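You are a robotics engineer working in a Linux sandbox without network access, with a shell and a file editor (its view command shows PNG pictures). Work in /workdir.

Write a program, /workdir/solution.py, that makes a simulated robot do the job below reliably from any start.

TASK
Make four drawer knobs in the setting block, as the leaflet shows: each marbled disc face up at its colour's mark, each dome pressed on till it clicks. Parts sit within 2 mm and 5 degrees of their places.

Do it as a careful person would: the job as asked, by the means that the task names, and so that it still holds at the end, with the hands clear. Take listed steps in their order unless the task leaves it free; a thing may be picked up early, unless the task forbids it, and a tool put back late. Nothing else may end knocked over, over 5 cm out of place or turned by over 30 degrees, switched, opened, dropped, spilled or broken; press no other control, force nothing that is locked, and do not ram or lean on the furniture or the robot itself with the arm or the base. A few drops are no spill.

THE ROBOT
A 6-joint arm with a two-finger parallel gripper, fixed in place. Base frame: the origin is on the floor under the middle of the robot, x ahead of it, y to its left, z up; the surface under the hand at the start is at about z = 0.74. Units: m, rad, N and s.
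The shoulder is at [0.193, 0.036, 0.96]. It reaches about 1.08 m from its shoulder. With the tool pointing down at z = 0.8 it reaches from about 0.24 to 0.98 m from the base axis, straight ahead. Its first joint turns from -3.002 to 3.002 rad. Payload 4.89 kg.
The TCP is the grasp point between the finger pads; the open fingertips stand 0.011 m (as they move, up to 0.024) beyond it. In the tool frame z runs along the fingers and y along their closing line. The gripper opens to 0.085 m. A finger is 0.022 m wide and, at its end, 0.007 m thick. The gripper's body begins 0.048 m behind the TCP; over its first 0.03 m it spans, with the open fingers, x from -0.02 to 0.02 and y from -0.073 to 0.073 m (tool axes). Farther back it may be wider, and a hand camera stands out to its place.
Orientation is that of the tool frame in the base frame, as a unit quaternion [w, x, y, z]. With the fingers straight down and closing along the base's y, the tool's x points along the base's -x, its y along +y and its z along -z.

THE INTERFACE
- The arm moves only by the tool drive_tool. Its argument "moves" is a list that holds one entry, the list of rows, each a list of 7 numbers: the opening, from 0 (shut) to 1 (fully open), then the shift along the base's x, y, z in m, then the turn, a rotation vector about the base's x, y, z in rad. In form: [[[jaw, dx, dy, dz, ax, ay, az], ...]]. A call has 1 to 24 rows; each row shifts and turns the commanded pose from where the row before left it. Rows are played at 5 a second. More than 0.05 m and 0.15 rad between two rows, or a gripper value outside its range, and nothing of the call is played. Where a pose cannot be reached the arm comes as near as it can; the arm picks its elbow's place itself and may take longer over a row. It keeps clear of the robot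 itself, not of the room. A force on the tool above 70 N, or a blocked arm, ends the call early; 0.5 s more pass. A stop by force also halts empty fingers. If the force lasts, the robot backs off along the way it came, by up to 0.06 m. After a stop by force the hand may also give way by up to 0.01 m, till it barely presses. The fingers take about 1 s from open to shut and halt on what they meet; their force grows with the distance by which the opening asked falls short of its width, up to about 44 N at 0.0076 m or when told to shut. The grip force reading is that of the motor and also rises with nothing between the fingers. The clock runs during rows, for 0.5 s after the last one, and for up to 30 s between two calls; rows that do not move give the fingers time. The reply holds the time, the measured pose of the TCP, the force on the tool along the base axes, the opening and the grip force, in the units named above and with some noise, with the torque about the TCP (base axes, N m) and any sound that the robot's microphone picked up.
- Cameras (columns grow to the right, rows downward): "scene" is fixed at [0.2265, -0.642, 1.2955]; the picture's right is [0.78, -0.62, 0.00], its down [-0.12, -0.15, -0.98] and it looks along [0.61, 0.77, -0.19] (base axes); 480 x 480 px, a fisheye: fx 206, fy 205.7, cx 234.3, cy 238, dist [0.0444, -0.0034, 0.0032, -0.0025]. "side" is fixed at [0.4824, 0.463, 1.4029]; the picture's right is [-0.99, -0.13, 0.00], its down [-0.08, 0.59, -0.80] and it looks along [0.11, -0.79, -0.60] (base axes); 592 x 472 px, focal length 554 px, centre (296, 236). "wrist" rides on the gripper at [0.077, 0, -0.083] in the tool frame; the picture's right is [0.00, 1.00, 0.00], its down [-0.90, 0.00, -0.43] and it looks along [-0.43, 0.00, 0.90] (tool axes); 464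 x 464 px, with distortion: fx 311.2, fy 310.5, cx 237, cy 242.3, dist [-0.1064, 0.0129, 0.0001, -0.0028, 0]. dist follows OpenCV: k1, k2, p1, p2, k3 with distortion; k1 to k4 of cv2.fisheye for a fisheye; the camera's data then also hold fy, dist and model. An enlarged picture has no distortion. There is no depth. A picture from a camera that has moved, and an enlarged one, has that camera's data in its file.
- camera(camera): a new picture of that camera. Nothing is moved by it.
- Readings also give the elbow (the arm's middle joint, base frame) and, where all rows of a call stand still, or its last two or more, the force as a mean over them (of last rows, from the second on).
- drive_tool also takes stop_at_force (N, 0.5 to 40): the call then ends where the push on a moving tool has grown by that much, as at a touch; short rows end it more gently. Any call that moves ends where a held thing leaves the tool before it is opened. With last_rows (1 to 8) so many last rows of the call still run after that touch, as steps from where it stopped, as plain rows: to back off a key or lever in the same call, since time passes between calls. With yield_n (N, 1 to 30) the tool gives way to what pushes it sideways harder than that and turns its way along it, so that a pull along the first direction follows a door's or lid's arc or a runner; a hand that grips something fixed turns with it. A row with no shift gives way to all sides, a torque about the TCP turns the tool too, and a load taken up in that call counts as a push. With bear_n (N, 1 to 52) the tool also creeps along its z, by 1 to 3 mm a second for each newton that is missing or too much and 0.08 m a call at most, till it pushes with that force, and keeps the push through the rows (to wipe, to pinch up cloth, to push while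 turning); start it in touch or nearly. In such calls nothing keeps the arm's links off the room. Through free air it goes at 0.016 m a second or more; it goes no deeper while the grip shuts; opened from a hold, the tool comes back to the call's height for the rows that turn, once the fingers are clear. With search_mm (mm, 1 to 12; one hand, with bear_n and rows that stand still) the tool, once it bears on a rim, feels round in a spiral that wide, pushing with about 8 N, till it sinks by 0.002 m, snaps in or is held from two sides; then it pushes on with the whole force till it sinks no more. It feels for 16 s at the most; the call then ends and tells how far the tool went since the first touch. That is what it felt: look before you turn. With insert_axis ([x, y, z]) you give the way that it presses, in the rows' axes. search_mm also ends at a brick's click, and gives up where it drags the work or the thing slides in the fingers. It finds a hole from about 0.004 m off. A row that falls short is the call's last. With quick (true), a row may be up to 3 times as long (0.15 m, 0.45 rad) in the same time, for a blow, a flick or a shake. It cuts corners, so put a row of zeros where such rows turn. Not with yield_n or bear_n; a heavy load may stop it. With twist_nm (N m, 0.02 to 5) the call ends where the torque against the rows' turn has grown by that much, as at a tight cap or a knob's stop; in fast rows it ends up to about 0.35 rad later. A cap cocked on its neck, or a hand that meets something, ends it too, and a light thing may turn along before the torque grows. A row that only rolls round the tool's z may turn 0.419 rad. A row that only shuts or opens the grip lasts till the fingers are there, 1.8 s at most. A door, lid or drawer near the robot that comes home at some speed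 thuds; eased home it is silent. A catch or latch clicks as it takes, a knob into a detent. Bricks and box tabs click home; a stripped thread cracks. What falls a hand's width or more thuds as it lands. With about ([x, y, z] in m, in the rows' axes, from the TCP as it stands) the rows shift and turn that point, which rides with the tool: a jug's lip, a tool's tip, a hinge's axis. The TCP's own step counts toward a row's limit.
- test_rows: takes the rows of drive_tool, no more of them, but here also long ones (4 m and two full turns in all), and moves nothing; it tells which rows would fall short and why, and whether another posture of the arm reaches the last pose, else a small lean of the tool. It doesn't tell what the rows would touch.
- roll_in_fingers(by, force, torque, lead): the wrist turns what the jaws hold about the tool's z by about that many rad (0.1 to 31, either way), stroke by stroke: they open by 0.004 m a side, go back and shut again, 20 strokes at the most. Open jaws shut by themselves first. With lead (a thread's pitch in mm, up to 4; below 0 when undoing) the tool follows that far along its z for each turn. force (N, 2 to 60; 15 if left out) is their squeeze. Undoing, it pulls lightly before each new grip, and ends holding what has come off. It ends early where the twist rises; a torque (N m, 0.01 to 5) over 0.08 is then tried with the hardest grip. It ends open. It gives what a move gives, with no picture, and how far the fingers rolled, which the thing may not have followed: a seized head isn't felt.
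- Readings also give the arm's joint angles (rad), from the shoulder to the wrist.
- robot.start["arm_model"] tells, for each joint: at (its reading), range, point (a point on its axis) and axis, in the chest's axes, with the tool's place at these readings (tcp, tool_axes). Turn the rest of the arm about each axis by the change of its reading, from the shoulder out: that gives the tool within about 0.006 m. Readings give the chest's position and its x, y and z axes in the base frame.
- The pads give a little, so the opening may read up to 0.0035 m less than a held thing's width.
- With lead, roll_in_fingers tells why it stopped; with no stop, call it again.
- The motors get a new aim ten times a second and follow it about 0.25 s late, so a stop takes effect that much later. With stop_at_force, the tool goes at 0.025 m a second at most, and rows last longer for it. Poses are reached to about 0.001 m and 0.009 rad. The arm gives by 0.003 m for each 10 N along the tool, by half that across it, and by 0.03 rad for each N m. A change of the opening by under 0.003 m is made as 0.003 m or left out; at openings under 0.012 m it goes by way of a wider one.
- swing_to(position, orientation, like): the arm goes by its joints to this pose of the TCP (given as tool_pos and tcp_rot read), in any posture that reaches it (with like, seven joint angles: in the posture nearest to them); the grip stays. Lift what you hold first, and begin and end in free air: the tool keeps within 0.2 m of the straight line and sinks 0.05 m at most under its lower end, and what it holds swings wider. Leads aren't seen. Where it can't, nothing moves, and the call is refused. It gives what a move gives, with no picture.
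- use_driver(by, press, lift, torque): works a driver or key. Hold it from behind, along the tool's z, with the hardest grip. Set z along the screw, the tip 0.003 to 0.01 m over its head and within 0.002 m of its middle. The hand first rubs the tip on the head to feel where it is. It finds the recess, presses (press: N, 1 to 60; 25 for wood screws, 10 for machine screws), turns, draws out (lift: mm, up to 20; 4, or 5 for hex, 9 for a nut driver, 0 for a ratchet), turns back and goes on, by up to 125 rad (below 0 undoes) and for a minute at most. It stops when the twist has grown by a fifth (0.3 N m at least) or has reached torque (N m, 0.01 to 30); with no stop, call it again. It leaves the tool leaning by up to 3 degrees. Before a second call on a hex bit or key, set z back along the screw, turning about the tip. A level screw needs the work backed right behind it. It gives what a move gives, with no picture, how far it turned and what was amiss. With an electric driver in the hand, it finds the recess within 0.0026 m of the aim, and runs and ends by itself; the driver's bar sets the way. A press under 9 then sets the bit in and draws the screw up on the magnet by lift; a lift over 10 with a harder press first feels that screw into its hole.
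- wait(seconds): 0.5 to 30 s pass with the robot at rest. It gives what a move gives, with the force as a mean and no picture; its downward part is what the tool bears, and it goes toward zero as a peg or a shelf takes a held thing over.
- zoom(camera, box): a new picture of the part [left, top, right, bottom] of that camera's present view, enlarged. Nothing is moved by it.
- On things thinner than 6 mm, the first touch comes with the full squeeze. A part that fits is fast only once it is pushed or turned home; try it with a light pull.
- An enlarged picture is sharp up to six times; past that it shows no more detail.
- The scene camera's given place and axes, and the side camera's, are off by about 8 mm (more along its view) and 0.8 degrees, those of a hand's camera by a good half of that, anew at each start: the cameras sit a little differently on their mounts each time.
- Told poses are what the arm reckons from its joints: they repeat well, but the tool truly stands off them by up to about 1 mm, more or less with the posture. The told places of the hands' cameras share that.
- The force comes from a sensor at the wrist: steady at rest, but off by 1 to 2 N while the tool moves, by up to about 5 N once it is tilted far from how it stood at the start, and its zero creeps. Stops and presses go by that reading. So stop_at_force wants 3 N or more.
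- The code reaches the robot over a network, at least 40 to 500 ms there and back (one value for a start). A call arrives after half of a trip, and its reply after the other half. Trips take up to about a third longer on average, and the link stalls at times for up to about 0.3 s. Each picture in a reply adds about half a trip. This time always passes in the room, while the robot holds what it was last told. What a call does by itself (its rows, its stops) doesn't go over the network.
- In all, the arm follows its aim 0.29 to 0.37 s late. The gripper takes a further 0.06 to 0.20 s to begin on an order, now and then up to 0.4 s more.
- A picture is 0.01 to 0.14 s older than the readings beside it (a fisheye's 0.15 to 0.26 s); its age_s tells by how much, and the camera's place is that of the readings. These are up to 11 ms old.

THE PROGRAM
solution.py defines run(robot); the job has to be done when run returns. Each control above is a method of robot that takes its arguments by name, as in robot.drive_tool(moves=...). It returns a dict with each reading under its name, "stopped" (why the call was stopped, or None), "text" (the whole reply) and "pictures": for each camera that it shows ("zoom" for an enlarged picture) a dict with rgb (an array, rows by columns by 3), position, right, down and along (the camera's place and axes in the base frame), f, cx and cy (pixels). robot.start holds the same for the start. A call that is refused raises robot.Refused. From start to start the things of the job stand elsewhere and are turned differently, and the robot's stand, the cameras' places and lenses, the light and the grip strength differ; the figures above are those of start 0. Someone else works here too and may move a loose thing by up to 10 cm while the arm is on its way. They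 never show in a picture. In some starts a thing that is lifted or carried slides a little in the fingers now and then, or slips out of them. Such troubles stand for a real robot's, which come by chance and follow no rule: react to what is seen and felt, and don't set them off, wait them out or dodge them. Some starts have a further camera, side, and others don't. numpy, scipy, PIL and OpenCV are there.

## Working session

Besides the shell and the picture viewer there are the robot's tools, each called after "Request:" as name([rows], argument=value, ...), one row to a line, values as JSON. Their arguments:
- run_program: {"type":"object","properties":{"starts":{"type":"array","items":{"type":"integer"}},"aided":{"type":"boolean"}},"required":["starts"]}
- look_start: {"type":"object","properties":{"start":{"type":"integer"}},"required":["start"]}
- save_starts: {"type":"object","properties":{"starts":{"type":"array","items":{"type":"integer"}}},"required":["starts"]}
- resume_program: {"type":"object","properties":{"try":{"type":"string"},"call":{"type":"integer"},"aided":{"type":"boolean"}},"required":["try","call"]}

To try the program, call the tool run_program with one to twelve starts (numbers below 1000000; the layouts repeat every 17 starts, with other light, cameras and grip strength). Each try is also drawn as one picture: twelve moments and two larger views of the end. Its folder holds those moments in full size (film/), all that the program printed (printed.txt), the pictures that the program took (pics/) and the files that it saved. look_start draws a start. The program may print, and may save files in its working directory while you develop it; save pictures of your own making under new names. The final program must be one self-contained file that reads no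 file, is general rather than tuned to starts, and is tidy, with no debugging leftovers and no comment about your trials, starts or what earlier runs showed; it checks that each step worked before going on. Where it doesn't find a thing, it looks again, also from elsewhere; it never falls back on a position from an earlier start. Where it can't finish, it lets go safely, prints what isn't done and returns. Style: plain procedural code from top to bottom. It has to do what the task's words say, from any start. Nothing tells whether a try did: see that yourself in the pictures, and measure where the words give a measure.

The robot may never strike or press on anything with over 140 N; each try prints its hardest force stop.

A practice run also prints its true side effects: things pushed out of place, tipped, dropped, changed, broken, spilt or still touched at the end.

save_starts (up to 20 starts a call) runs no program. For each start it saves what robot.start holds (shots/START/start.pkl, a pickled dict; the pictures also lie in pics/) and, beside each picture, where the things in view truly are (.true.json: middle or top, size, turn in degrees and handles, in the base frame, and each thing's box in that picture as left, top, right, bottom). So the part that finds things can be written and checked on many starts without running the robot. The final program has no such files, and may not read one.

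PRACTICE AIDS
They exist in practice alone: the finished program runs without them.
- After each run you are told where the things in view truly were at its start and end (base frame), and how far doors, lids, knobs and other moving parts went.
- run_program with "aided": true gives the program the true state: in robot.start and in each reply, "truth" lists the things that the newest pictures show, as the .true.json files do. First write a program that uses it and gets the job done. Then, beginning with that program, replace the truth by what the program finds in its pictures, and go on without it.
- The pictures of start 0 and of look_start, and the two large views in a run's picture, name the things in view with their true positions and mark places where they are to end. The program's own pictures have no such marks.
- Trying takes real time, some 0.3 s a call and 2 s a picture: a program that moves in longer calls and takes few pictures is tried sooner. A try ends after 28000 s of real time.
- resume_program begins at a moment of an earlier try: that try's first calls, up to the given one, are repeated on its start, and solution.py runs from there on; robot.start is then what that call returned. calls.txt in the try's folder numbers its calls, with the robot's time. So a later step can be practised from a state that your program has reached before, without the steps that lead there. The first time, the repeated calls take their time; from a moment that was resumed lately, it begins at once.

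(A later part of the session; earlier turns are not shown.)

```bash
cd /workdir && cat src/c_*.py src/d_*.py src/e_*.py
```

```text
# ---------------------------------------------------------------- finding things in views

def fit_level(views, model, seeds, jitter, tolerances):
    """The best pose of a level thing near the seeds, and the share of its edges that show."""
    if not len(seeds):
        return None, 0.0
    pose = refine(views, model, search(views, model, np.array(seeds), jitter, tolerances)[0], jitter)
    return pose, support(views, model, pose[None], tolerances[-1])[0]


def find_block(views, top, holes):
    """Seeks the block wherever two patches of colour lie one pitch apart."""
    seeds = []
    for view in views:
        spots = []
        for mask in colour_masks(view).values():
            _, _, stats, centres = cv2.connectedComponentsWithStats(mask.astype(np.uint8))
            places = on_plane(view, centres, top)
            areas = stats[:, cv2.CC_STAT_AREA] * (np.linalg.norm(places - view.eye, axis=1) / view.f) ** 2
            spots += list(places[(areas > 80e-6) & (areas < 1500e-6)])
        for a, b in itertools.permutations(spots, 2):
            if 0.048 < flat_distance(a, b) < 0.076:
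                frame = np.r_[a, math.atan2(b[1] - a[1], b[0] - a[0])]
                seeds += [np.r_[from_frame(frame, (-x, -MARK_Y, 0)), frame[3]] for x in HOLE_X[:3]]
    return fit_level(views, block_model(holes, border=True), seeds, (0.003, 0.003, 0, 0.04), (0.004, 0.002))


def browner_than_table(views, places, margin):
    """Tells for each place whether the views that show it show wood or brass there."""
    votes = 0
    for view in views:
        row, column, inside = pixel_index(view, project(view, places))
        brown = blueness(view)[row, column] < np.quantile(blueness(view), 0.7) - margin
        votes = votes + inside * np.where(brown, 1, -1)
    return votes > 0


def find_outline(views, centre, reach, yaws, taken):
    """Seeks a board's outline in the midst of every stretch of wood but the taken places."""
    places = grid_round(centre, reach, 0.01)
    wood = browner_than_table(views, places + BOARD_HEIGHT * UP, 0.1)
    free = cv2.blur(wood.astype(np.float32), (9, 9)) > 0.6
    for place in taken:
        free &= flat_distance(places, place) > 0.1
    seeds = [np.r_[place, yaw] for place in places[free] for yaw in yaws]
    model = line_model([rectangle(BOARD_X, BOARD_Y, 0.7 * BOARD_HEIGHT, 0.024)], tint=-0.12)
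    return fit_level(views, model, seeds, (0.004, 0.004, 0, 0.05), (0.005, 0.003))


def name_boards(views, outlines):
    """Tells the two boards apart, and which way each is turned, by what stands on them."""
    def best_turn(name, outline):
        discs = [circle((x, y, PEG_TOP + 0.004), SHAPES['disc'].radius) for x, y in PEGS[name]]
        model = line_model(board_details(name) + (discs if name == 'rack' else []))
        poses = outline + np.array([(0, 0, 0, 0), (0, 0, 0, math.pi)])
        scores = support(views, model, poses, 0.003)
        return poses[scores.argmax()], scores.max()

    choices = [{name: best_turn(name, outline) for name, outline in zip(names, outlines)}
               for names in itertools.permutations(PEGS)]
    best = max(choices, key=lambda choice: sum(score for _, score in choice.values()))
    return {name: pose for name, (pose, _) in best.items()}


def find_leaflet(views, centre, way):
    """Seeks the leaflet round a place, with its print turned roughly toward the viewer."""
    seeds = [np.r_[place, yaw] for place in grid_round(centre, 0.36, 0.02).reshape(-1, 3)
             for yaw in way - math.pi / 2 + np.arange(-0.9, 0.91, 0.1)]
    return fit_level(views, leaflet_model(), seeds, (0.008, 0.008, 0, 0.04), (0.012, 0.006, 0.003))


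def tilted_axes(tilt, count):
    return heading(np.arange(count) * 2 * math.pi / count) * math.sin(tilt) + UP * math.cos(tilt)


def resting_height(kind, axes):
    """How high a part's middle stands over its lowest point."""
    shape = SHAPES[kind]
    radius, height = np.array(shape.body + shape.stem).T / 1000
    upward = unit(np.asarray(axes))[..., 2:]
    return (radius * np.sqrt(1 - np.minimum(upward ** 2, 1)) - height * upward).max(-1)


def poses_from(middles, axes):
    """Every pairing of the middles with the axes."""
    middles, axes = np.reshape(middles, (-1, 3)), np.reshape(axes, (-1, 3))
    return np.c_[np.repeat(middles, len(axes), 0), np.tile(axes, (len(middles), 1))]


def spot_parts(views, kind, centre, reach):
    """Rough poses and scores of what may be parts of this kind round a place on the table."""
    places = grid_round(centre, reach, 0.004).reshape(-1, 3)
    seeds = []
    for axes, lifts in ((UP, (0, 0.01, 0.02, 0.034)), (tilted_axes(*SHAPES[kind].toppled), (0.004,))):
        for lift in lifts:
            middles = places + (lift + resting_height(kind, axes).max()) * UP
            shown = np.all([pixel_index(view, project(view, middles))[2] for view in views], 0)
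            if kind == 'blank':
                shown &= browner_than_table(views, middles, 0.2)
            seeds.append(poses_from(middles[shown], axes))
    model = part_model(kind, 20)
    poses = search(views, model, np.concatenate(seeds), (0.002, 0.002, 0.004, 0.2, 0.2, 0.2),
                   (0.002, 0.001), keep=12, apart=0.015)
    poses[:, 3:] = unit(poses[:, 3:])
    found = []
    for pose, score in zip(poses, support(views, part_model(kind, 40), poses, 0.001)):
        if all(flat_distance(pose, other) > 0.024 for other, _ in found):
            found.append((pose, score))
    return found


def fit_part(views, kind, seeds, jitter=COARSE, outline=part_model):
    """The best pose of a round part near the seeds, and the share of its edges that show."""
    model = outline(kind, 72)
    poses = search(views, outline(kind, 32), seeds, jitter, (0.0015, 0.0007))[:3]
    poses = np.array([refine(views, model, pose, jitter) for pose in poses])
    poses[:, 3:] = unit(poses[:, 3:])
    scores = support(views, model, poses, 0.0003)
    return poses[scores.argmax()], scores.max()


def seeds_round(kind, rough):
    """Poses of any tilt whose wall lies about where that of the rough pose does."""
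    axes = [[UP], tilted_axes(0.4, 8), tilted_axes(1.03, 16)]
    if kind != 'disc':
        axes += [[-UP], tilted_axes(1.57, 16)]
    wall = np.mean(SHAPES[kind].wall)
    step = 0.002 if kind == 'disc' else 0.003
    places = [grid_round(rough[:3] + wall * rough[3:] + z * UP, 0.006, step)
              for z in np.arange(-0.009, 0.0091, step)]
    seeds = poses_from(places, np.concatenate([*axes, [rough[3:]]]))
    seeds[:, :3] -= wall * seeds[:, 3:]
    return seeds


def face_of(views, pose, radius=0.012):
    """How much of each colour a round face shows, and how strongly it is marbled."""
    points = grid_round(0 * UP, radius, 0.0004).reshape(-1, 3)
    points = pose[:3] + points[flat_distance(points, UP) < radius] @ frame_about(pose[3:]).T
    shares = [colour_shares(view, points) for view in views]
    marbling = max(np.ptp(np.quantile(log_image(view)[pixel_index(view, project(view, points))[:2]],
                                      (0.1, 0.95), axis=0), axis=0).max() for view in views)
    return {name: np.mean([share[name] for share in shares]) for name in HUES}, marbling


def facing(view, pose):
    """The cosine between a part's axis and the way to the camera."""
    return unit(view.eye - pose[:3]) @ pose[3:]


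def shows_bare_table(view, spot):
    """Tells whether a view has no edge longer than that of a speck."""
    smooth = cv2.GaussianBlur(log_image(view), (0, 0), 2)
    slope = np.hypot(*np.gradient(smooth, axis=(0, 1))).max(-1)
    stats = cv2.connectedComponentsWithStats((slope > 0.012).astype(np.uint8))[2]
    return stats[1:, 2:4].max(initial=0) * np.linalg.norm(spot - view.eye) / view.f < 0.014


# ---------------------------------------------------------------- room to move
# What is in the way is kept as upright columns: x, y, turn, half length, half width, rounding
# and top.  The robot is a set of balls: x, y, z and radius.

def box_column(frame, xs, ys, height):
    x, y, top = from_frame(frame, (np.mean(xs), np.mean(ys), height))
    return x, y, frame[3], np.ptp(xs) / 2, np.ptp(ys) / 2, 0, top


def round_column(top, radius):
    return top[0], top[1], 0, 0, 0, radius, top[2]


def seated_pose(job, kind, hole):
    rim = 2 * SHAPES['blank'].half - HOLE_DEPTH
    foot = {'blank': -HOLE_DEPTH, 'disc': rim - CUP_DEPTH, 'dome': rim - CUP_DEPTH + 2 * SHAPES['disc'].half}
    return np.r_[from_frame(job.block, (HOLE_X[hole], 0, foot[kind] + SHAPES[kind].half)), UP]


def columns_of(job):
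    """The table, then all that is known to stand on it."""
    columns = [round_column(job.table * UP, 9.0)]
    if job.block is not None:
        columns.append(box_column(job.block, BLOCK_X, BLOCK_Y, 0))
    for kind, hole in job.done:
        columns.append(round_column(seated_pose(job, kind, hole)[:3] + SHAPES[kind].half * UP,
                                    SHAPES[kind].radius))
    for name, board in job.boards.items():
        columns.append(box_column(board, BOARD_X, BOARD_Y, BOARD_HEIGHT))
        columns += [round_column(from_frame(board, (x, y, PEG_TOP)), PEG_RADIUS) for x, y in PEGS[name]]
        if name == 'rack':
            columns.append(box_column(board, RACK_X, RACK_Y, RACK_TOP))
    if job.leaflet is not None:
        xs = -LEAFLET_HALF_WIDTH - 0.01, LEAFLET_HALF_WIDTH + 0.01
        columns += [box_column(job.leaflet, xs, (LEAFLET_LEAN * k / 6 - 0.005, LEAFLET_DEPTH),
                               LEAFLET_HEIGHT * (k + 1) / 6) for k in range(6)]
    for kind, pose in job.loose:
        columns.append(round_column(pose[:3] + resting_height(kind, -pose[3:]) * UP,
                                    SHAPES[kind].radius + 0.001 + 0.004 * flat_distance(pose[3:], UP)))
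    return np.array(columns)


def column_gaps(columns, points):
    """How far each point lies beside and above each column."""
    x, y = points[..., :1] - columns[:, 0], points[..., 1:2] - columns[:, 1]
    c, s = np.cos(columns[:, 2]), np.sin(columns[:, 2])
    beside = np.hypot(np.maximum(abs(x * c + y * s) - columns[:, 3], 0),
                      np.maximum(abs(y * c - x * s) - columns[:, 4], 0)) - columns[:, 5]
    return beside, points[..., 2:] - columns[:, 6]


def closeness(columns, points, radii):
    """For each set of balls, a cost that grows near the columns and is infinite at a touch."""
    beside, above = column_gaps(columns, points)
    direct = np.hypot(np.maximum(beside, 0), np.maximum(above, 0)) - radii[:, None]
    gaps = np.maximum(direct, 3 * (above - radii[:, None])).min(1)
    return np.where(gaps < 0.0012, np.inf, 2 * np.maximum(1 - gaps / 0.006, 0) ** 2).sum(1)


def room_inside(job, points, place):
    """How far points lie inside the stretch between the robot and its work, which is free of walls."""
    known = [job.shoulder + 0.15 * heading(np.arange(8) * math.pi / 4), [place[:3]]]
    known += [from_frame(board, rectangle(BOARD_X, BOARD_Y)) for board in job.boards.values()]
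    if job.block is not None:
        known.append(from_frame(job.block, rectangle(BLOCK_X, BLOCK_Y)))
    if job.leaflet is not None:
        known.append(from_frame(job.leaflet, [(-0.15, 0.08, 0), (0.15, 0.08, 0)]))
    ways = heading(np.arange(36) * math.pi / 18).T
    return ((np.concatenate(known) @ ways).max(0) + 0.09 - points @ ways).min(-1)


def fingertip(gap):
    """How far the fingers end beyond the TCP."""
    return math.sqrt(0.0571 ** 2 - (gap / 2 - 0.006) ** 2) - 0.03258


def finger_points(gap):
    """Points on the ends of the fingers, at this gap and opened by the play."""
    sides = [(0, gap / 2), (0.012, gap / 2)]
    sides += [(back, (gap + PLAY) / 2 + 0.0075 + back / 3) for back in (0, 0.006, 0.012, 0.02)]
    return np.array([(x, sign * y, fingertip(gap) - back) for back, y in sides for sign in (-1, 1)
                     for x in np.linspace(-PAD_HALF_WIDTH, PAD_HALF_WIDTH, 4)])


def hand_balls(gap):
    knuckles = [(0, sign * y, z, radius) for sign in (-1, 1)
                for y, z, radius in ((gap / 2 + 0.022, -0.025, 0.021), (gap / 4 + 0.035, -0.058, 0.026))]
    body = [(0, 0, z, 0.047) for z in (-0.105, -0.145, -0.19)]
    return np.array(knuckles + body + [(0.082, 0, -0.094, 0.038), (0, 0, -HAND_LENGTH, 0.065)])


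def arm_posture(job, positions, axes):
    """For poses of the tool: a cost of the posture (infinite out of reach) and points on the arm."""
    wrist = positions - HAND_LENGTH * axes[:, :, 2] - job.shoulder
    pan = (np.arctan2(wrist[:, 1], wrist[:, 0])
           - np.arcsin(np.minimum(WRIST_OFFSET / flat_distance(wrist, 0 * UP), 1)))
    ahead, left = heading(pan), heading(pan + math.pi / 2)
    back = unit(np.cross(left, axes[:, :, 2]))
    knee = wrist + WRIST_LENGTH * back
    end = knee - WRIST_OFFSET * left
    span = np.linalg.norm(end, axis=1)
    lean = np.arctan2((end * ahead).sum(1), end[:, 2]) - np.arccos(np.clip(
        (UPPER_ARM ** 2 + span ** 2 - FOREARM ** 2) / (2 * UPPER_ARM * span), -1, 1))
    elbow = UPPER_ARM * (np.sin(lean)[:, None] * ahead + np.cos(lean)[:, None] * UP)
    roll = np.arccos(np.clip((back * axes[:, :, 0]).sum(1), -1, 1))
    reached = (0.165 < span) & (span < UPPER_ARM + FOREARM - 0.008) & (roll < 2.85) & (axes[:, 2, 2] < -0.3)
    cost = 0.1 * roll ** 2 + 5 * np.maximum(-0.22 - lean, 0) + 20 * abs(span - np.clip(span, 0.21, 0.77))
    return np.where(reached, cost, np.inf), np.stack([knee, end, 0.7 * end + 0.3 * elbow], 1) + job.shoulder


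def pose_costs(job, positions, axes, gap, place):
    """How awkward poses of the tool near a place are; infinite if out of reach or in touch."""
    costs, arm = arm_posture(job, positions, axes)
    columns, hand, fingers = columns_of(job), hand_balls(gap), finger_points(gap)
    radii = np.r_[hand[:, 3], np.full(arm.shape[1], 0.065)]
    todo = np.flatnonzero(np.isfinite(costs))
    for some in (todo[k:k + 500] for k in range(0, len(todo), 500)):
        turned = axes[some].transpose(0, 2, 1)
        balls = np.concatenate([positions[some, None] + hand[:, :3] @ turned, arm[some]], 1)
        allowed = room_inside(job, balls, place) > radii
        allowed[:, len(hand):] |= arm[some, :, 2] - radii[-1] > job.table + CLUTTER_HEIGHT
        near = column_gaps(columns, positions[some])[0].min(0) < 0.07
        costs[some] += np.where(allowed.all(1), closeness(columns, balls, radii), np.inf)
        costs[some] += closeness(columns[near], positions[some, None] + fingers @ turned, 0 * fingers[:, 0])
    return costs


def room_round(job, places):
    return column_gaps(columns_of(job)[1:], places)[0].min(-1)


def free_spots(job):
    """Places between the robot and its work where a part may be set down, best first."""
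    places = grid_round(np.r_[job.block[:2], job.table], 0.4, 0.02).reshape(-1, 3)
    room, out = room_round(job, places), flat_distance(places, job.shoulder)
    costs = abs(room - 0.11) + 0.1 * flat_distance(places, job.boards['domes']) + np.maximum(0.42 - out, 0)
    costs[(room < 0.075) | (room_inside(job, places, job.block) < 0.12)] = np.inf
    spots = []
    while len(spots) < 6 and np.isfinite(costs.min()):
        spots.append(places[costs.argmin()])
        costs[flat_distance(places, spots[-1]) < 0.06] = np.inf
    return spots


# ---------------------------------------------------------------- moving and looking

def note_reading(job, reading):
    job.reading = reading
    job.position = np.array(reading['tool_pos'])
    job.axes = Rotation.from_quat(np.roll(reading['tcp_rot'], -1)).as_matrix()
    job.force = np.array(reading.get('mean force', reading['contact_force']))


def drive(job, steps, **options):
    """Plays steps (shift and turn) with the present grip; tells whether they were stopped.

    The tool stands up to a joint's step off the commanded place, so that is kept track of as aim."""
    for first in range(0, len(steps), 24):
        way = np.cumsum(steps[first:first + 24], 0).round(4)
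        rows = [[job.opening, *step] for step in np.diff(way, axis=0, prepend=0).tolist()]
        note_reading(job, job.robot.drive_tool(moves=[rows], **options))
        job.clicked |= any(word in str(job.reading.get('heard')) for word in ('snap', 'click'))
        job.aim = job.aim + way[-1, :3]
        miss = job.position - job.aim
        job.aim += miss * np.where(abs(miss) > 0.0015, 1, 0.2 * way.any())
        if job.held and job.reading['finger_gap'] < 2 * SHAPES[job.held].radius - 0.006:
            job.last_seen, job.held = job.position, None
            job.falls.append(job.position)
            raise Setback('the part slipped from the fingers')
        if job.reading['stopped'] or 'out of reach' in job.reading['text']:
            return True
    return False


def rest(job, rows=2):
    drive(job, [np.zeros(6)] * rows)


def set_gap(job, gap):
    if job.opening != gap / FULL_GAP:
        job.opening = gap / FULL_GAP
        rest(job, 1)


def steps_through(positions, axes):
    return list(np.c_[np.diff(positions, axis=0), rotvec_of(axes[1:] @ axes[:-1].transpose(0, 2, 1))])


def straight_steps(shift, turn=0 * UP, pace=0.02):
    count = math.ceil(max(np.linalg.norm(shift) / pace, np.linalg.norm(turn) / 0.1, 1e-6))
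    return [np.r_[shift, turn] / count] * count


def move_straight(job, position, axes=None, pace=0.02, **options):
    """Goes to a pose along a line, by pace a row; tells whether it was stopped on the way."""
    turn = 0 * UP if axes is None else rotvec_of(axes @ job.axes.T)
    return drive(job, straight_steps(position - job.aim, turn, pace), **options)


def trim(job, position, sideways_only=False):
    """Brings the tool over a place with the wrist joints alone, whose steps are the finest."""
    for _ in range(3):
        knee, end, _ = arm_posture(job, job.position[None], job.axes[None])[1][0]
        joints = unit(np.array([job.position - HAND_LENGTH * job.axes[:, 2], end]) - knee)
        levers = np.cross(joints, job.position - knee)
        counts = np.rint(np.linalg.lstsq(levers.T[:2], (position - job.position)[:2])[0] / JOINT_STEP)
        turns = np.clip(counts, -4, 4) * (1, not sideways_only) * JOINT_STEP
        if not turns.any():
            return
        drive(job, [np.r_[turns @ levers, turns @ joints]])


def in_reach(job, steps):
    reply = job.robot.test_rows(moves=[[[job.opening, *map(float, step)] for step in steps]])
    return 'fall short' not in reply['text']


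def bearing(job, place):
    return math.atan2(place[1] - job.shoulder[1], place[0] - job.shoulder[0])


def tool_axes(yaw, pitch=0.0):
    """The tool pointing down, the camera behind it as seen along yaw, the fingers pitched ahead."""
    return turn_of(np.multiply.outer(yaw, UP)) @ turn_of((0, math.pi - pitch, 0))


def polar_pose(job, position, axes):
    """Bearing, distance and height, the tool's yaw from that bearing, and its lean."""
    lean = unit(np.cross(-UP, axes[:, 2])) * angle_between(-UP, axes[:, 2])
    behind = turn_of(-lean) @ axes[:, 0]
    yaw, way = math.atan2(-behind[1], -behind[0]), bearing(job, position)
    return np.r_[way, flat_distance(position, job.shoulder), position[2], wrap(yaw - way),
                 lean @ turn_of(yaw * UP)]


def arc_to(job, position, axes, count):
    """Poses on the way round the robot from where the tool is to another pose."""
    way = np.linspace(polar_pose(job, job.aim, job.axes), polar_pose(job, position, axes), count + 1)
    positions = job.shoulder * (1, 1, 0) + heading(way[:, 0]) * way[:, 1:2] + way[:, 2:3] * UP
    return positions, turn_of((way[:, :1] + way[:, 3:4]) * UP) @ turn_of(way[:, 4:]) @ tool_axes(0.0)


def safe_heights(job, positions, axes):
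    """The heights of the TCP at which the hand clears all parts and the block.

    A part is carried no higher than it has to be, so that it stays near if it falls."""
    gap = job.reading['finger_gap']
    balls = np.r_[hand_balls(gap), np.pad(finger_points(gap), ((0, 0), (0, 1)))]
    depth = (balls[:, 3] - axes[..., 2, :] @ balls[:, :3].T).max(-1)
    if not job.held:
        return job.table + TRAVEL_HEIGHT + depth
    depth = np.maximum(depth, resting_height(job.held, axes @ job.grip[3:]) - axes[..., 2, :] @ job.grip[:3])
    columns = columns_of(job)
    near = column_gaps(columns, positions + axes @ job.grip[:3])[0] < 0.04
    return np.maximum((near * columns[:, 6]).max(-1), job.table + LOOSE_HEIGHT) + 0.01 + depth


def raised(job, positions, axes):
    return positions + np.maximum(safe_heights(job, positions, axes) - positions[..., 2], 0)[..., None] * UP


def travel(job, position, axes, then=None):
    """Goes to a pose, or to the safe height over it, if that and the place then are in reach; tells if it did."""
    goal = raised(job, position, axes)
    positions, turns = arc_to(job, goal, axes, 20)
    hand, columns = hand_balls(job.reading['finger_gap']), columns_of(job)
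    for lift in np.arange(0, 0.3, 0.01):
        level = safe_heights(job, positions, turns).max() + lift
        positions[:, 2] = np.maximum(positions[:, 2], level)
        balls = positions[:, None] + hand[:, :3] @ turns.transpose(0, 2, 1)
        if np.isfinite(closeness(columns, balls, hand[:, 3] + 0.01)
                       + closeness(columns, arm_posture(job, positions, turns)[1], np.full(3, 0.07))).all():
            break
    arc, rise, sink = steps_through(positions, turns), positions[0] - job.aim, goal - positions[-1]
    ends = [np.r_[shift, 0 * UP] for shift in (rise, sink, (position if then is None else then) - goal)]
    if not in_reach(job, ends[:1] + arc + ends[1:]):
        return False
    lengths = np.linalg.norm(np.reshape(arc, (-1, 2, 3)), axis=-1).max(0) * len(arc)
    positions, turns = arc_to(job, goal, axes, math.ceil(max(*lengths / (0.02 if job.held else 0.03, 0.12), 1)))
    positions[:, 2] = np.maximum(positions[:, 2], level)
    steps, still = steps_through(positions, turns), [np.zeros(6)]
    if rise[2] > 0.0005:
        steps = straight_steps(rise) + still + steps
    if sink[2] < -0.0005:
        steps += still + straight_steps(sink)
    if drive(job, steps + still) and job.reading['stopped']:
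        raise Setback('the arm met something on its way')
    return np.linalg.norm(goal - job.position) < 0.006


def travel_to_best(job, positions, axes, costs, then=None):
    """Travels to the cheapest of some poses that the arm can reach; gives its index, or None."""
    costs = costs.copy()
    for _ in range(10):
        best = costs.argmin()
        if np.isinf(costs[best]):
            break
        if travel(job, positions[best], axes[best], None if then is None else then[best]):
            return best
        costs[np.linalg.norm(axes - axes[best], axis=(1, 2)) < 0.3] = np.inf
    return None


def wide_view(job):
    rows, columns = job.lens['rgb'].shape[:2]
    return make_view(job.robot.zoom(camera='wrist', box=[0, 0, columns, rows])['pictures']['zoom'], job.mount)


def view_of(job, place, reach):
    """An enlarged view of what lies within reach of a place."""
    lens = job.lens
    local = ((place - job.position) @ job.axes - job.camera_place) @ job.camera_axes
    matrix = np.array([[lens['f'], 0, lens['cx']], [0, lens.get('fy', lens['f']), lens['cy']], [0, 0, 1]])
    pixel = cv2.projectPoints(local[None], 0 * UP, 0 * UP, matrix, lens.get('dist'))[0].ravel()
    size = np.array(lens['rgb'].shape[1::-1])
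    half = np.clip(reach * lens['f'] / local[2], size.max() / 12, size.min() / 2)
    pixel = np.clip(pixel, half, size - half)
    box = [int(value) for value in (*(pixel - half), *(pixel + half))]
    return make_view(job.robot.zoom(camera='wrist', box=box)['pictures']['zoom'], job.mount)


def views_round(job, place, reach, stances):
    """Views of a place, each as near as there is room to its stance: the turn from the robot's
    line of sight, the camera's distance, its slant from straight above, and the tool's pitch."""
    turns = np.arange(-14, 15) * 0.16
    yaws, used, views = bearing(job, place) + turns, {}, []
    for turn, distance, slant, pitch in stances:
        axes = tool_axes(yaws, pitch)
        eyes = place + distance * (math.cos(slant) * UP - math.sin(slant) * heading(yaws))
        positions = raised(job, eyes - axes @ job.camera_place, axes)
        costs = pose_costs(job, positions, axes, job.reading['finger_gap'], place) + abs(turns - turn)
        best = travel_to_best(job, positions, axes, costs + used.get(slant, 0))
        if best is not None:
            used[slant] = used.get(slant, 0) + 4 * np.maximum(1 - abs(turns - turns[best]), 0)
            views.append(view_of(job, place, reach))
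    if len(views) < min(len(stances), 2):
        raise Setback('there is no room to look')
    return views
```

```bash
cd /workdir && cat src/f_*.py dev/hooks.py dev/resume.py dev/data.py dev/ed.py dev/lg.sh
```

```text
# ---------------------------------------------------------------- learning the workplace

def on_table(job, place):
    return np.r_[place[:2], job.table]


def open_holes(job, kind='blank'):
    return [hole for hole in range(len(HOLE_X)) if (kind, hole) not in job.done]


def ready_holes(job, kind):
    """The holes where this kind of part comes next."""
    under = {'disc': 'blank', 'dome': 'disc'}.get(kind)
    return [hole for hole in open_holes(job, kind) if under is None or (under, hole) in job.done]


def seek_block(job):
    """Finds the block from high up: first by turning the wrist alone, then from other places."""
    first, out = bearing(job, job.position), flat_distance(job.position, job.shoulder)
    for swing in (0, -0.4, 0.4, -0.8, 0.8):
        position = job.shoulder + heading(first + swing) * (0.48 if swing else np.clip(out, 0.48, 0.7))
        position[2] = job.table + 0.36
        for turn, pitch in ((0, 0.1), (1.1, 0.3), (-1.1, 0.3), (-2.1, 0.2), (0, 0.45), (2.1, 0.2)):
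            if travel(job, position, tool_axes(first + swing + turn, pitch)):
                block, score = find_block([wide_view(job)], job.table + BLOCK_HEIGHT, open_holes(job))
                if score > 0.72:
                    job.block = block
                    return
    raise Setback('the setting block was not found')


def calibrate(job):
    """Finds how the camera truly sits, the block's exact pose and its colours, from four views."""
    stances = ((0.96, 0.2, 0.4, 0), (0, 0.23, 0.48, 0), (0, 0.215, 0.89, 0.5), (-0.96, 0.2, 0.4, 0))
    views = views_round(job, job.block[:3], 0.13, stances)
    model, edges = block_model(open_holes(job)), []
    seeds = [np.r_[place, job.block[3]] for z in (-0.012, -0.006, 0, 0.006, 0.012)
             for place in grid_round(job.block[:3] + z * UP, 0.024, 0.003).reshape(-1, 3)]
    for view in views:
        pose, score = fit_level([view], model, seeds, (0.002, 0.002, 0.003, 0.02), (0.002, 0.001))
        if score < 0.5 or len(views) < len(stances):
            raise Setback('the setting block is not where it was seen')
        edges.append(nearest_edges(view, model, pose, 2))
    fit = least_squares(
        lambda x: np.concatenate([edge_errors(make_view(view.picture, x[:6]), model, x[6:], found)
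                                  for view, found in zip(views, edges)]),
        np.r_[job.mount, job.block], loss='cauchy', f_scale=0.4, x_scale=1e-3).x
    views = [make_view(view.picture, fit[:6]) for view in views]
    if min(support([view], model, fit[None, 6:], 0.0005)[0] for view in views) < 0.5:
        raise Setback('the views of the setting block do not agree')
    job.mount, job.block, job.table = fit[:6], fit[6:], fit[8] - BLOCK_HEIGHT
    marks = [face_of(views, np.r_[from_frame(job.block, (x, MARK_Y, 0)), UP], 0.005)[0] for x in HOLE_X]
    job.colours = max(itertools.permutations(HUES),
                      key=lambda names: sum(mark[name] for mark, name in zip(marks, names)))


def map_work(job, spread):
    """Finds the leaflet and the two boards round the block."""
    way, centre = bearing(job, job.block), on_table(job, job.block)
    out = max(0.5, flat_distance(centre, job.shoulder) - 0.15)
    far, near = [], []
    for swings, pitch, views in (((-1, 0, 1), 0.45, far), ((1, 0, -1), 0.12, near)):
        for swing in swings:
            position = on_table(job, job.shoulder) + heading(way + 0.3 * swing) * out + 0.36 * UP
            if travel(job, position, tool_axes(way + spread * swing, pitch)):
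                views.append(wide_view(job))
    leaflet, score = find_leaflet(far or near, centre + 0.15 * heading(way), way)
    job.leaflet = leaflet if score > 0.45 else None
    outlines = []
    for _ in PEGS:
        outline, score = find_outline(near + far, centre, 0.5, np.arange(0, math.pi, 0.12), [centre, *outlines])
        if score < 0.35:
            raise Setback('a board was not found')
        outlines.append(outline)
    job.boards = name_boards(near + far, outlines)


def find_block_again(job):
    """Looks where the block is now; tells whether it has been moved."""
    corners = rectangle(BLOCK_X, BLOCK_Y)
    before = from_frame(job.block, corners)
    views = views_round(job, job.block[:3], 0.26, ((0, 0.36, 0.3, 0.05),))
    block, score = find_block(views, job.block[2], open_holes(job))
    if score > 0.6:
        job.block = block
    else:
        seek_block(job)
    views = views_round(job, job.block[:3], 0.14, ((0, 0.26, 0.25, 0.05),))
    job.block, _ = fit_level(views, block_model(open_holes(job)), [job.block], (0.003, 0.003, 0, 0.02),
                             (0.002, 0.001))
    return flat_distance(before, from_frame(job.block, corners)).max() > 0.002


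def look_over(job, kind, centre):
    """Notes the boards and loose parts round a place; gives the likely parts of one kind."""
    set_gap(job, FULL_GAP)
    views = views_round(job, centre, 0.18, ((0.64, 0.35, 0.45, 0.2), (-0.64, 0.35, 0.45, 0.2)))
    for name, board in job.boards.items():
        if flat_distance(board, centre) < 0.12:
            others = [job.block] + [pose for other, pose in job.boards.items() if other != name]
            outline, score = find_outline(views, board[:3], 0.15, board[3] + np.arange(-0.6, 0.61, 0.12), others)
            if score > 0.4:
                job.boards[name], _ = fit_level(views, board_model(name), [outline], (0.002, 0.002, 0, 0.02),
                                                (0.002, 0.001))
    job.loose = [part for part in job.loose if flat_distance(part[1], centre) > 0.2]
    likely = []
    for sought in [k for k in SHAPES if k == kind or (HOME[k] == HOME[kind] and open_holes(job, k))]:
        found = [(pose, score - doubt_at(job, views, sought, pose))
                 for pose, score in spot_parts(views, sought, centre, 0.19)]
        found.sort(key=lambda entry: -entry[1])
        job.loose += [(sought, pose) for pose, score in found[:len(open_holes(job, sought))] if score > 0.56]
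        if sought == kind:
            likely = [(0.25 * failures_at(job, pose) - score, pose) for pose, score in found if score > 0.44]
    return [pose for _, pose in sorted(likely, key=lambda entry: entry[0])]


def doubt_at(job, views, kind, pose):
    """What speaks against a part that seems to lie here: other things in its place, or its looks."""
    if job.leaflet is not None:
        x, y, _ = to_frame(job.leaflet, pose[:3])
        if abs(x) < LEAFLET_HALF_WIDTH + 0.3 * y and y > -0.005:
            return 1.0
    others = [other for _, other in job.loose] + [seated_pose(job, *entry) for entry in job.done if entry[0] == kind]
    if any(flat_distance(pose, other) < 0.016 for other in others):
        return 1.0
    hover = hover_of(job, kind, pose)
    doubt = min(20 * abs(hover - np.clip(hover, -0.017 if kind == 'blank' else -0.004, 0.004)), 0.3)
    doubt += 0.15 * any(flat_distance(pose, seated_pose(job, *entry)) < 0.012 for entry in job.done)
    if kind == 'disc':
        shares = face_of(views, pose)[0]
        doubt += 0.3 * all(abs(facing(view, pose)) < 0.4 for view in views)
        doubt -= 0.3 * min(max(shares[job.colours[hole]] for hole in open_holes(job, kind)), 0.6)
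    return doubt


def failures_at(job, place):
    return sum(flat_distance(place, other) < 0.02 for other in job.failures)


def hover_of(job, kind, pose):
    """How far a part in this pose would float over what bears it; below zero if sunk into it."""
    ring = heading(np.arange(36) * math.pi / 18) @ frame_about(pose[3:]).T
    points = np.concatenate([pose[:3] + (radius * ring + height * pose[3:]) / 1000
                             for radius, height in SHAPES[kind].body + [(8, -1000 * SHAPES[kind].half)]])
    beside, above = column_gaps(columns_of(job), points)
    return np.maximum(np.where(beside > 0, beside, -1), above).min()


def dome_way_up(job, views, pose):
    """Tells a dome's top from its base, by a further view from across its axis and by how it would rest."""
    stance = (0, 0.22, 1.05, 0.4) if abs(pose[5]) > 0.5 else (0, 0.21, 0.05, 0)
    views = views + views_round(job, pose[:3], 0.045, [stance])
    first = fit_part(views, 'dome', seeds_round('dome', pose))
    twin = np.r_[first[0][:3] + 2 * np.mean(SHAPES['dome'].wall) * first[0][3:], -first[0][3:]]
    return max(first, fit_part(views, 'dome', twin[None], FINE),
               key=lambda fit: fit[1] - 30 * min(abs(hover_of(job, 'dome', fit[0])), 0.004))


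def disc_way_up(job, views, pose, score):
    """Tells a disc's marbled face from its plain back; gives its pose and the holes that it may belong to."""
    if sum(facing(view, pose) for view in views) < 0:
        pose = pose * (1, 1, 1, -1, -1, -1)
    shares, marbling = face_of([max(views, key=lambda view: facing(view, pose))], pose)
    colour = max(shares, key=shares.get)
    if marbling > 0.5 and shares[colour] > 0.3:
        return pose, [job.colours.index(colour)]
    return pose * (1, 1, 1, -1, -1, -1), open_holes(job, 'disc') if score > 0.72 else []


def inspect(job, kind, rough):
    """Looks closely at what may be a part; gives its exact pose and its hole, or None."""
    set_gap(job, FULL_GAP)
    views = views_round(job, rough[:3], 0.045, ((-0.64, 0.225, 0.7, 0), (0.64, 0.225, 0.7, 0)))
    job.loose = [part for part in job.loose if flat_distance(part[1], rough) > 0.02]
    pose, score = fit_part(views, kind, seeds_round(kind, rough), FINE if kind == 'disc' else COARSE)
    holes = open_holes(job, kind)
    if kind == 'dome' and score > 0.45:
        pose, score = dome_way_up(job, views, pose)
    if kind == 'disc':
        pose, holes = disc_way_up(job, views, pose, score)
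    if abs(pose[5]) > math.cos(0.07):
        pose[3:] = UP * np.sign(pose[5])
    hover = hover_of(job, kind, pose)
    if -0.002 < hover < 0:
        pose[2] -= hover
    holes = [hole for hole in holes if hole in ready_holes(job, kind)]
    if score < 0.55 or hover < -0.017 or not holes:
        return None
    hole = max(holes, key=lambda hole: flat_distance(pose, seated_pose(job, kind, hole)))
    return SimpleNamespace(kind=kind, pose=pose, hole=hole)


def bare_spot(job):
    """A stretch of the table that has been seen to be free, for setting parts down."""
    if job.spot is not None and room_round(job, job.spot) > 0.06:
        return job.spot
    for spot in free_spots(job):
        with contextlib.suppress(Setback):
            if shows_bare_table(views_round(job, spot, 0.05, ((0, 0.26, 0.1, 0),))[0], spot):
                job.spot = spot
                return spot
    raise Setback('there is no free place on the table')




# ================================================================ DEV HOOKS
import time as _time, pickle as _pickle, traceback as _tb
np.set_printoptions(precision=1, suppress=True, linewidth=200)
_CAP = 1100
_L = open('log.txt', 'w'); _S = dict(calls=0, pics=0, job=None, truth=[], depth=0)
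def _log(*a):
    print('c%d' % _S['calls'], ' ' * _S['depth'], *a, file=_L, flush=True)
def _mm(v): return str(np.round(np.asarray(v, float) * 1000, 1).tolist())
def _ps(p): return 'None' if p is None else _mm(p[:3]) + (' tilt %.1f dir %.0f' % (np.degrees(angle_between(p[3:], UP)), np.degrees(math.atan2(p[4], p[3]))) if len(p) == 6 else ' yaw %.1f' % np.degrees(p[3]) if len(p) == 4 else '')
def _tr(p, kind):
    T = [t for t in _S['truth'] if t['name'].endswith(kind)]
    if not T or p is None: return ''
    t = min(T, key=lambda t: np.linalg.norm(np.array(t['centre']) - p[:3])); return ' TRUTH err %s tilt %s' % (_mm(p[:3] - t['centre']), t['tilt'])
def _ax(job, a):
    q = polar_pose(job, job.position, a); return 'turn %.0f lean %s' % (np.degrees(q[3]), np.degrees(q[4:6]).round(0))
class _Robot:
    def __init__(s, r): s.r = r; s.start = r.start; s.Refused = r.Refused
    def __getattr__(s, n):
        def f(**k):
            if _S['calls'] > _CAP: raise SystemError('cap')
            r = getattr(s.r, n)(**k); _S['calls'] += 1
            if n == 'zoom': _S['truth'] = r.get('truth') or []; r['pictures']['zoom']['n'] = _S['pics']; _S['pics'] += 1
            if n == 'test_rows' and 'short' in r['text']: _log('TEST', r['text'][:170])
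            if n == 'drive_tool' and (r['stopped'] or 'heard' in r or 'stop_at_force' in k or 'reach' in r['text']):
                _log('drv', _mm(r['tool_pos']), r.get('mean force', r['contact_force']), 'gap', r['finger_gap'], (r['stopped'] or '').replace('the force on the tool changed by as much as was asked; the commanded pose now lies on the row\'s line, as far along as the tool got', 'touch')[:150], r.get('heard', ''))
            if n == 'drive_tool' and ('bear_n' in k or 'out of reach' in r['text']):
                _log('TEXT', _mm(r['tool_pos']), r['contact_force'], [x[:260] for x in r['text'].split('\n') if x.split(':')[0] not in ('time', 'tool_pos', 'tcp_rot', 'contact_force', 'mean force', 'moment', 'finger_gap', 'gripper_force', 'joint angles', 'elbow', 'chest position', 'chest axes') and 'joints allow' not in x])
            return r
        return f
def _wrap(name, after=None, before=None):
    f = globals()[name]
    def g(*a, **k):
        if before: _log(name + '>', before(*a, **k))
        _S['depth'] += 1; t = _time.process_time()
        try: r = f(*a, **k)
        except Setback as e:
            if not hasattr(e, 'seen'): e.seen = 1; _log('SETBACK in', name, e)
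            raise
        finally: _S['depth'] -= 1
        if after and (msg := after(r, *a, **k)) is not False: _log(name, msg, '%.1fs' % (_time.process_time() - t))
        return r
    globals()[name] = g
def _dump(job, tag):
    _pickle.dump({k: v for k, v in vars(job).items() if k != 'robot'}, open('job%04d_%s.pkl' % (_S['calls'], tag), 'wb')); return ''
_wrap('fit_level', lambda r, v, *a: '%s %s %.2f' % ([x.picture['n'] for x in v], _ps(r[0]), r[1]))
_wrap('fit_part', lambda r, v, kind, *a, **k: '%s %s %s %.2f' % ([x.picture['n'] for x in v], kind, _ps(r[0]), r[1]) + (_tr(r[0], kind) + ' hover %.1f' % (1000 * hover_of(_S['job'], kind, r[0])) if r[0][2] > .5 else ''))
_wrap('spot_parts', lambda r, v, kind, *a: '%s %s ' % ([x.picture['n'] for x in v], kind) + ' | '.join('%.0f,%.0f,%.0f t%.0f %.2f' % (*p[:3] * 1000, np.degrees(angle_between(p[3:], UP)), s) for p, s in r[:7]))
_wrap('face_of', lambda r, v, *a: len(v) == 1 and '%s %.2f marb %.2f' % (max(r[0], key=r[0].get), max(r[0].values()), r[1]))
_wrap('calibrate', lambda r, job: _dump(job, 'cal') + _mm(job.mount) + _ps(job.block) + str(job.colours))
_wrap('map_work', lambda r, job, *a: str({k: _ps(v) for k, v in job.boards.items()}) + _ps(job.leaflet))
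_wrap('seek_block'); _wrap('look_over', lambda r, *a: ' | '.join('%.0f,%.0f,%.0f' % tuple(p[:3] * 1000) for p in r), lambda job, kind, c: kind + _mm(c)); _wrap('find_block_again', lambda r, job: _ps(job.block))
_wrap('inspect', lambda r, *a: r and (_ps(r.pose), r.hole))
_wrap('reach_for', lambda r, job, part: '%s %s grip %s seatable %s' % (_mm(r[0]), _ax(job, r[1]), _ps(job.grip), r[2]), lambda job, part: _dump(job, 'reach') + repr(part.pose.round(5).tolist()))
_wrap('pick_up', lambda r, job, part: 'gap %s' % job.reading['finger_gap'])
_wrap('look_at_grip', lambda r, job, *a: '%s %s' % (r, _ax(job, job.axes)) + _tr(np.r_[job.position + job.axes @ job.grip[:3]], job.held) + ' est tilt %.1f' % np.degrees(angle_between(job.axes @ job.grip[3:], UP)))
_wrap('put_down', lambda r, job: _ps(r) + _ax(job, job.axes), lambda job: _dump(job, 'put'))
_wrap('shows_bare_table', lambda r, v, s: '%s %s' % (r, _mm(s)))
_wrap('lower_into', lambda r, job, e, a, d, *x: '%s got %.1f of %.1f off %s' % (r, (e - job.position)[2] * 1000, d * 1000, _mm((job.position - e)[:2])))
_wrap('trim', lambda r, job, p, **k: 'off %s aim %s' % (_mm(job.position - p), _mm(job.aim - p)))
_wrap('touch', lambda r, *a: '%.1f' % (r * 1000))
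_wrap('sweep_rim', lambda *a: 'done')
for _n in ('feel_top', 'look_into', 'hold_over', 'seat', 'press_dome', 'check_disc', 'travel', 'views_round', 'free_hand'): _wrap(_n)
_wrap('fit_one', lambda r, job, kind: 'DONE %s t=%s' % (job.done[-1], job.reading['time']), lambda job, kind: kind + _dump(job, 'fit'))
_new_job = new_job
def new_job(robot):
    _S['job'] = _new_job(robot); return _S['job']
_run = run
def run(robot):
    try:
        if _RESUME: _resume(_Robot(robot))
        else: _run(_Robot(robot))
    except SystemError: print('CAPPED')
    except Exception:
        _log(_tb.format_exc()); raise

_RESUME = None
def _resume(robot):
    job = _S['job'] = SimpleNamespace(**{**dict(spot=None, clicked=False, setbacks=0, falls=[]), **_pickle.loads(_RESUME)}, robot=robot)
    note_reading(job, robot.start if 'tool_pos' in robot.start else robot.wait(seconds=0.5))
    _scenario(job)
# resume.py RUN call scenario.py : builds solution.py that resumes with the job dumped at that call
import sys,os,pickle,glob
os.system('/workdir/dev/build.sh dev')
run,call,sc=sys.argv[1],int(sys.argv[2]),sys.argv[3]
f=glob.glob(f'/workdir/runs/{run}/job{call:04d}_*.pkl')[0]; d=pickle.load(open(f,'rb'))
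shape=d['lens']['rgb'].shape; d['lens']=dict(d['lens']); import numpy as np
d['lens']['rgb']=np.zeros((*shape[:2],0)); d['reading']={k:v for k,v in d['reading'].items() if k in ('finger_gap',)}
open('/workdir/solution.py','a').write('\n_RESUME = %r\n'%pickle.dumps(d)+open(sc).read())
import pickle,glob,os,time
import json,sys
for _f in sorted(glob.glob('/workdir/src/[a-z]_*.py')): exec(compile(open(_f).read(),_f,'exec'))
np.set_printoptions(precision=2,suppress=True,linewidth=170)
def load(run,tag): return [pickle.load(open(f,'rb')) for f in sorted(glob.glob(f'{run}/k*_{tag}.pkl'))]
def truth(run): return pickle.load(open(f'{run}/T.pkl','rb'))
def tblock(T):
    tb=[t for t in T if 'setting block' in t['name']][0]; y=math.radians(tb['yaw'])
    return np.r_[np.array(tb['centre'])+[-0.007*math.sin(y),0.007*math.cos(y),0.016],y]
def mount(run):
    f=f'{run}/mount.npy'
    if not os.path.exists(f):
        x0=tblock(truth(run)); m=block_model(range(4)); V=[make_view(k['pic'],np.zeros(6)) for k in load(run,'cal')]; E=[]
        for v in V:
            seeds=np.array([np.r_[p,x0[3]] for z in (-.006,0,.006) for p in grid_round(x0[:3]+z*UP,.012,.003).reshape(-1,3)])
            x=search([v],m,seeds,(.002,.002,.003,.02),(.002,.001),3)[0]; x=refine([v],m,x,(.002,.002,.002,.02)); E.append(nearest_edges(v,m,x,2))
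        o=least_squares(lambda p:np.concatenate([edge_errors(make_view(v.picture,p[:6]),m,p[6:],e) for v,e in zip(V,E)]),np.r_[np.zeros(6),x0],loss='cauchy',f_scale=.4,x_scale=1e-3)
        print(run,o.x[:6]*1000,(o.x[6:]-x0)*1000,np.median(abs(o.fun)).round(3)); np.save(f,o.x[:6])
    return np.load(f)
def overlay(v,model,pose,col=(255,0,0),im=None):
    im=v.rgb.copy() if im is None else im
    px,n,l,_=picture_outline(v,model,pose[None])
    for q,w in zip(px[0],l[0]):
        if w>0 and abs(q).max()<2000: cv2.circle(im,tuple(np.round(q*8).astype(int).tolist()),8,col,-1,cv2.LINE_AA,3)
    return im
def label(im,s): cv2.putText(im,s,(3,16),0,.55,(255,0,0),2); return im
def sheet(ims,n,sz,out='/workdir/my/m.png'):
    ims=[cv2.resize(i,(sz,sz),interpolation=cv2.INTER_AREA) for i in ims]
    while len(ims)%n: ims.append(ims[0]*0)
    cv2.imwrite(out,np.vstack([np.hstack(ims[i:i+n]) for i in range(0,len(ims),n)])[:,:,::-1])
RUNS=[f'/workdir/runs/005_start{s}' for s in (1,3,5,6,7,8,10,11,12,13,14)]

def rdir(run): return run if '/' in run else '/workdir/runs/'+run
def getjob(run,call=99999):
    fs=[f for f in sorted(glob.glob(rdir(run)+'/job*.pkl')) if int(os.path.basename(f)[3:7])<=call]
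    return SimpleNamespace(**pickle.load(open(fs[-1],'rb')))
def zview(run,n,mt=None):
    f=sorted(glob.glob(rdir(run)+'/pics/*_zoom.png'),key=lambda f:int(os.path.basename(f).split('_')[0]))[n]
    p={k:np.array(v) if isinstance(v,list) else v for k,v in json.load(open(f[:-3]+'json')).items()}; p['rgb']=cv2.imread(f)[:,:,::-1].copy(); p['n']=n
    return make_view(p,getjob(run).mount if mt is None else mt)
def sub(f,*pairs):
    f=f if '/' in f else __import__('glob').glob('/workdir/src/'+f+'_*.py')[0]
    s=open(f).read()
    for a,b in pairs:
        if isinstance(a,tuple): i=s.index(a[0]); j=s.index(a[1],i+1) if a[1] else len(s); s=s[:i]+b+s[j:]
        else:
            assert s.count(a)==1,(f,a,s.count(a)); s=s.replace(a,b)
    open(f,'w').write(s)
#!/bin/bash
# lg.sh RUN from to [filter-out regex]
awk -v a=$2 -v b=$3 '{n=substr($1,2)+0; if (n>=a && n<=b) print}' /workdir/runs/$1/log.txt | grep -v "${4:-trim\|disc_face\|reach_for>}" | sed -E 's/ [0-9.]+s$//; s/  +/ /g; s/TRUTH err/T/; s/, /,/g' | cut -c1-${W:-200}
```

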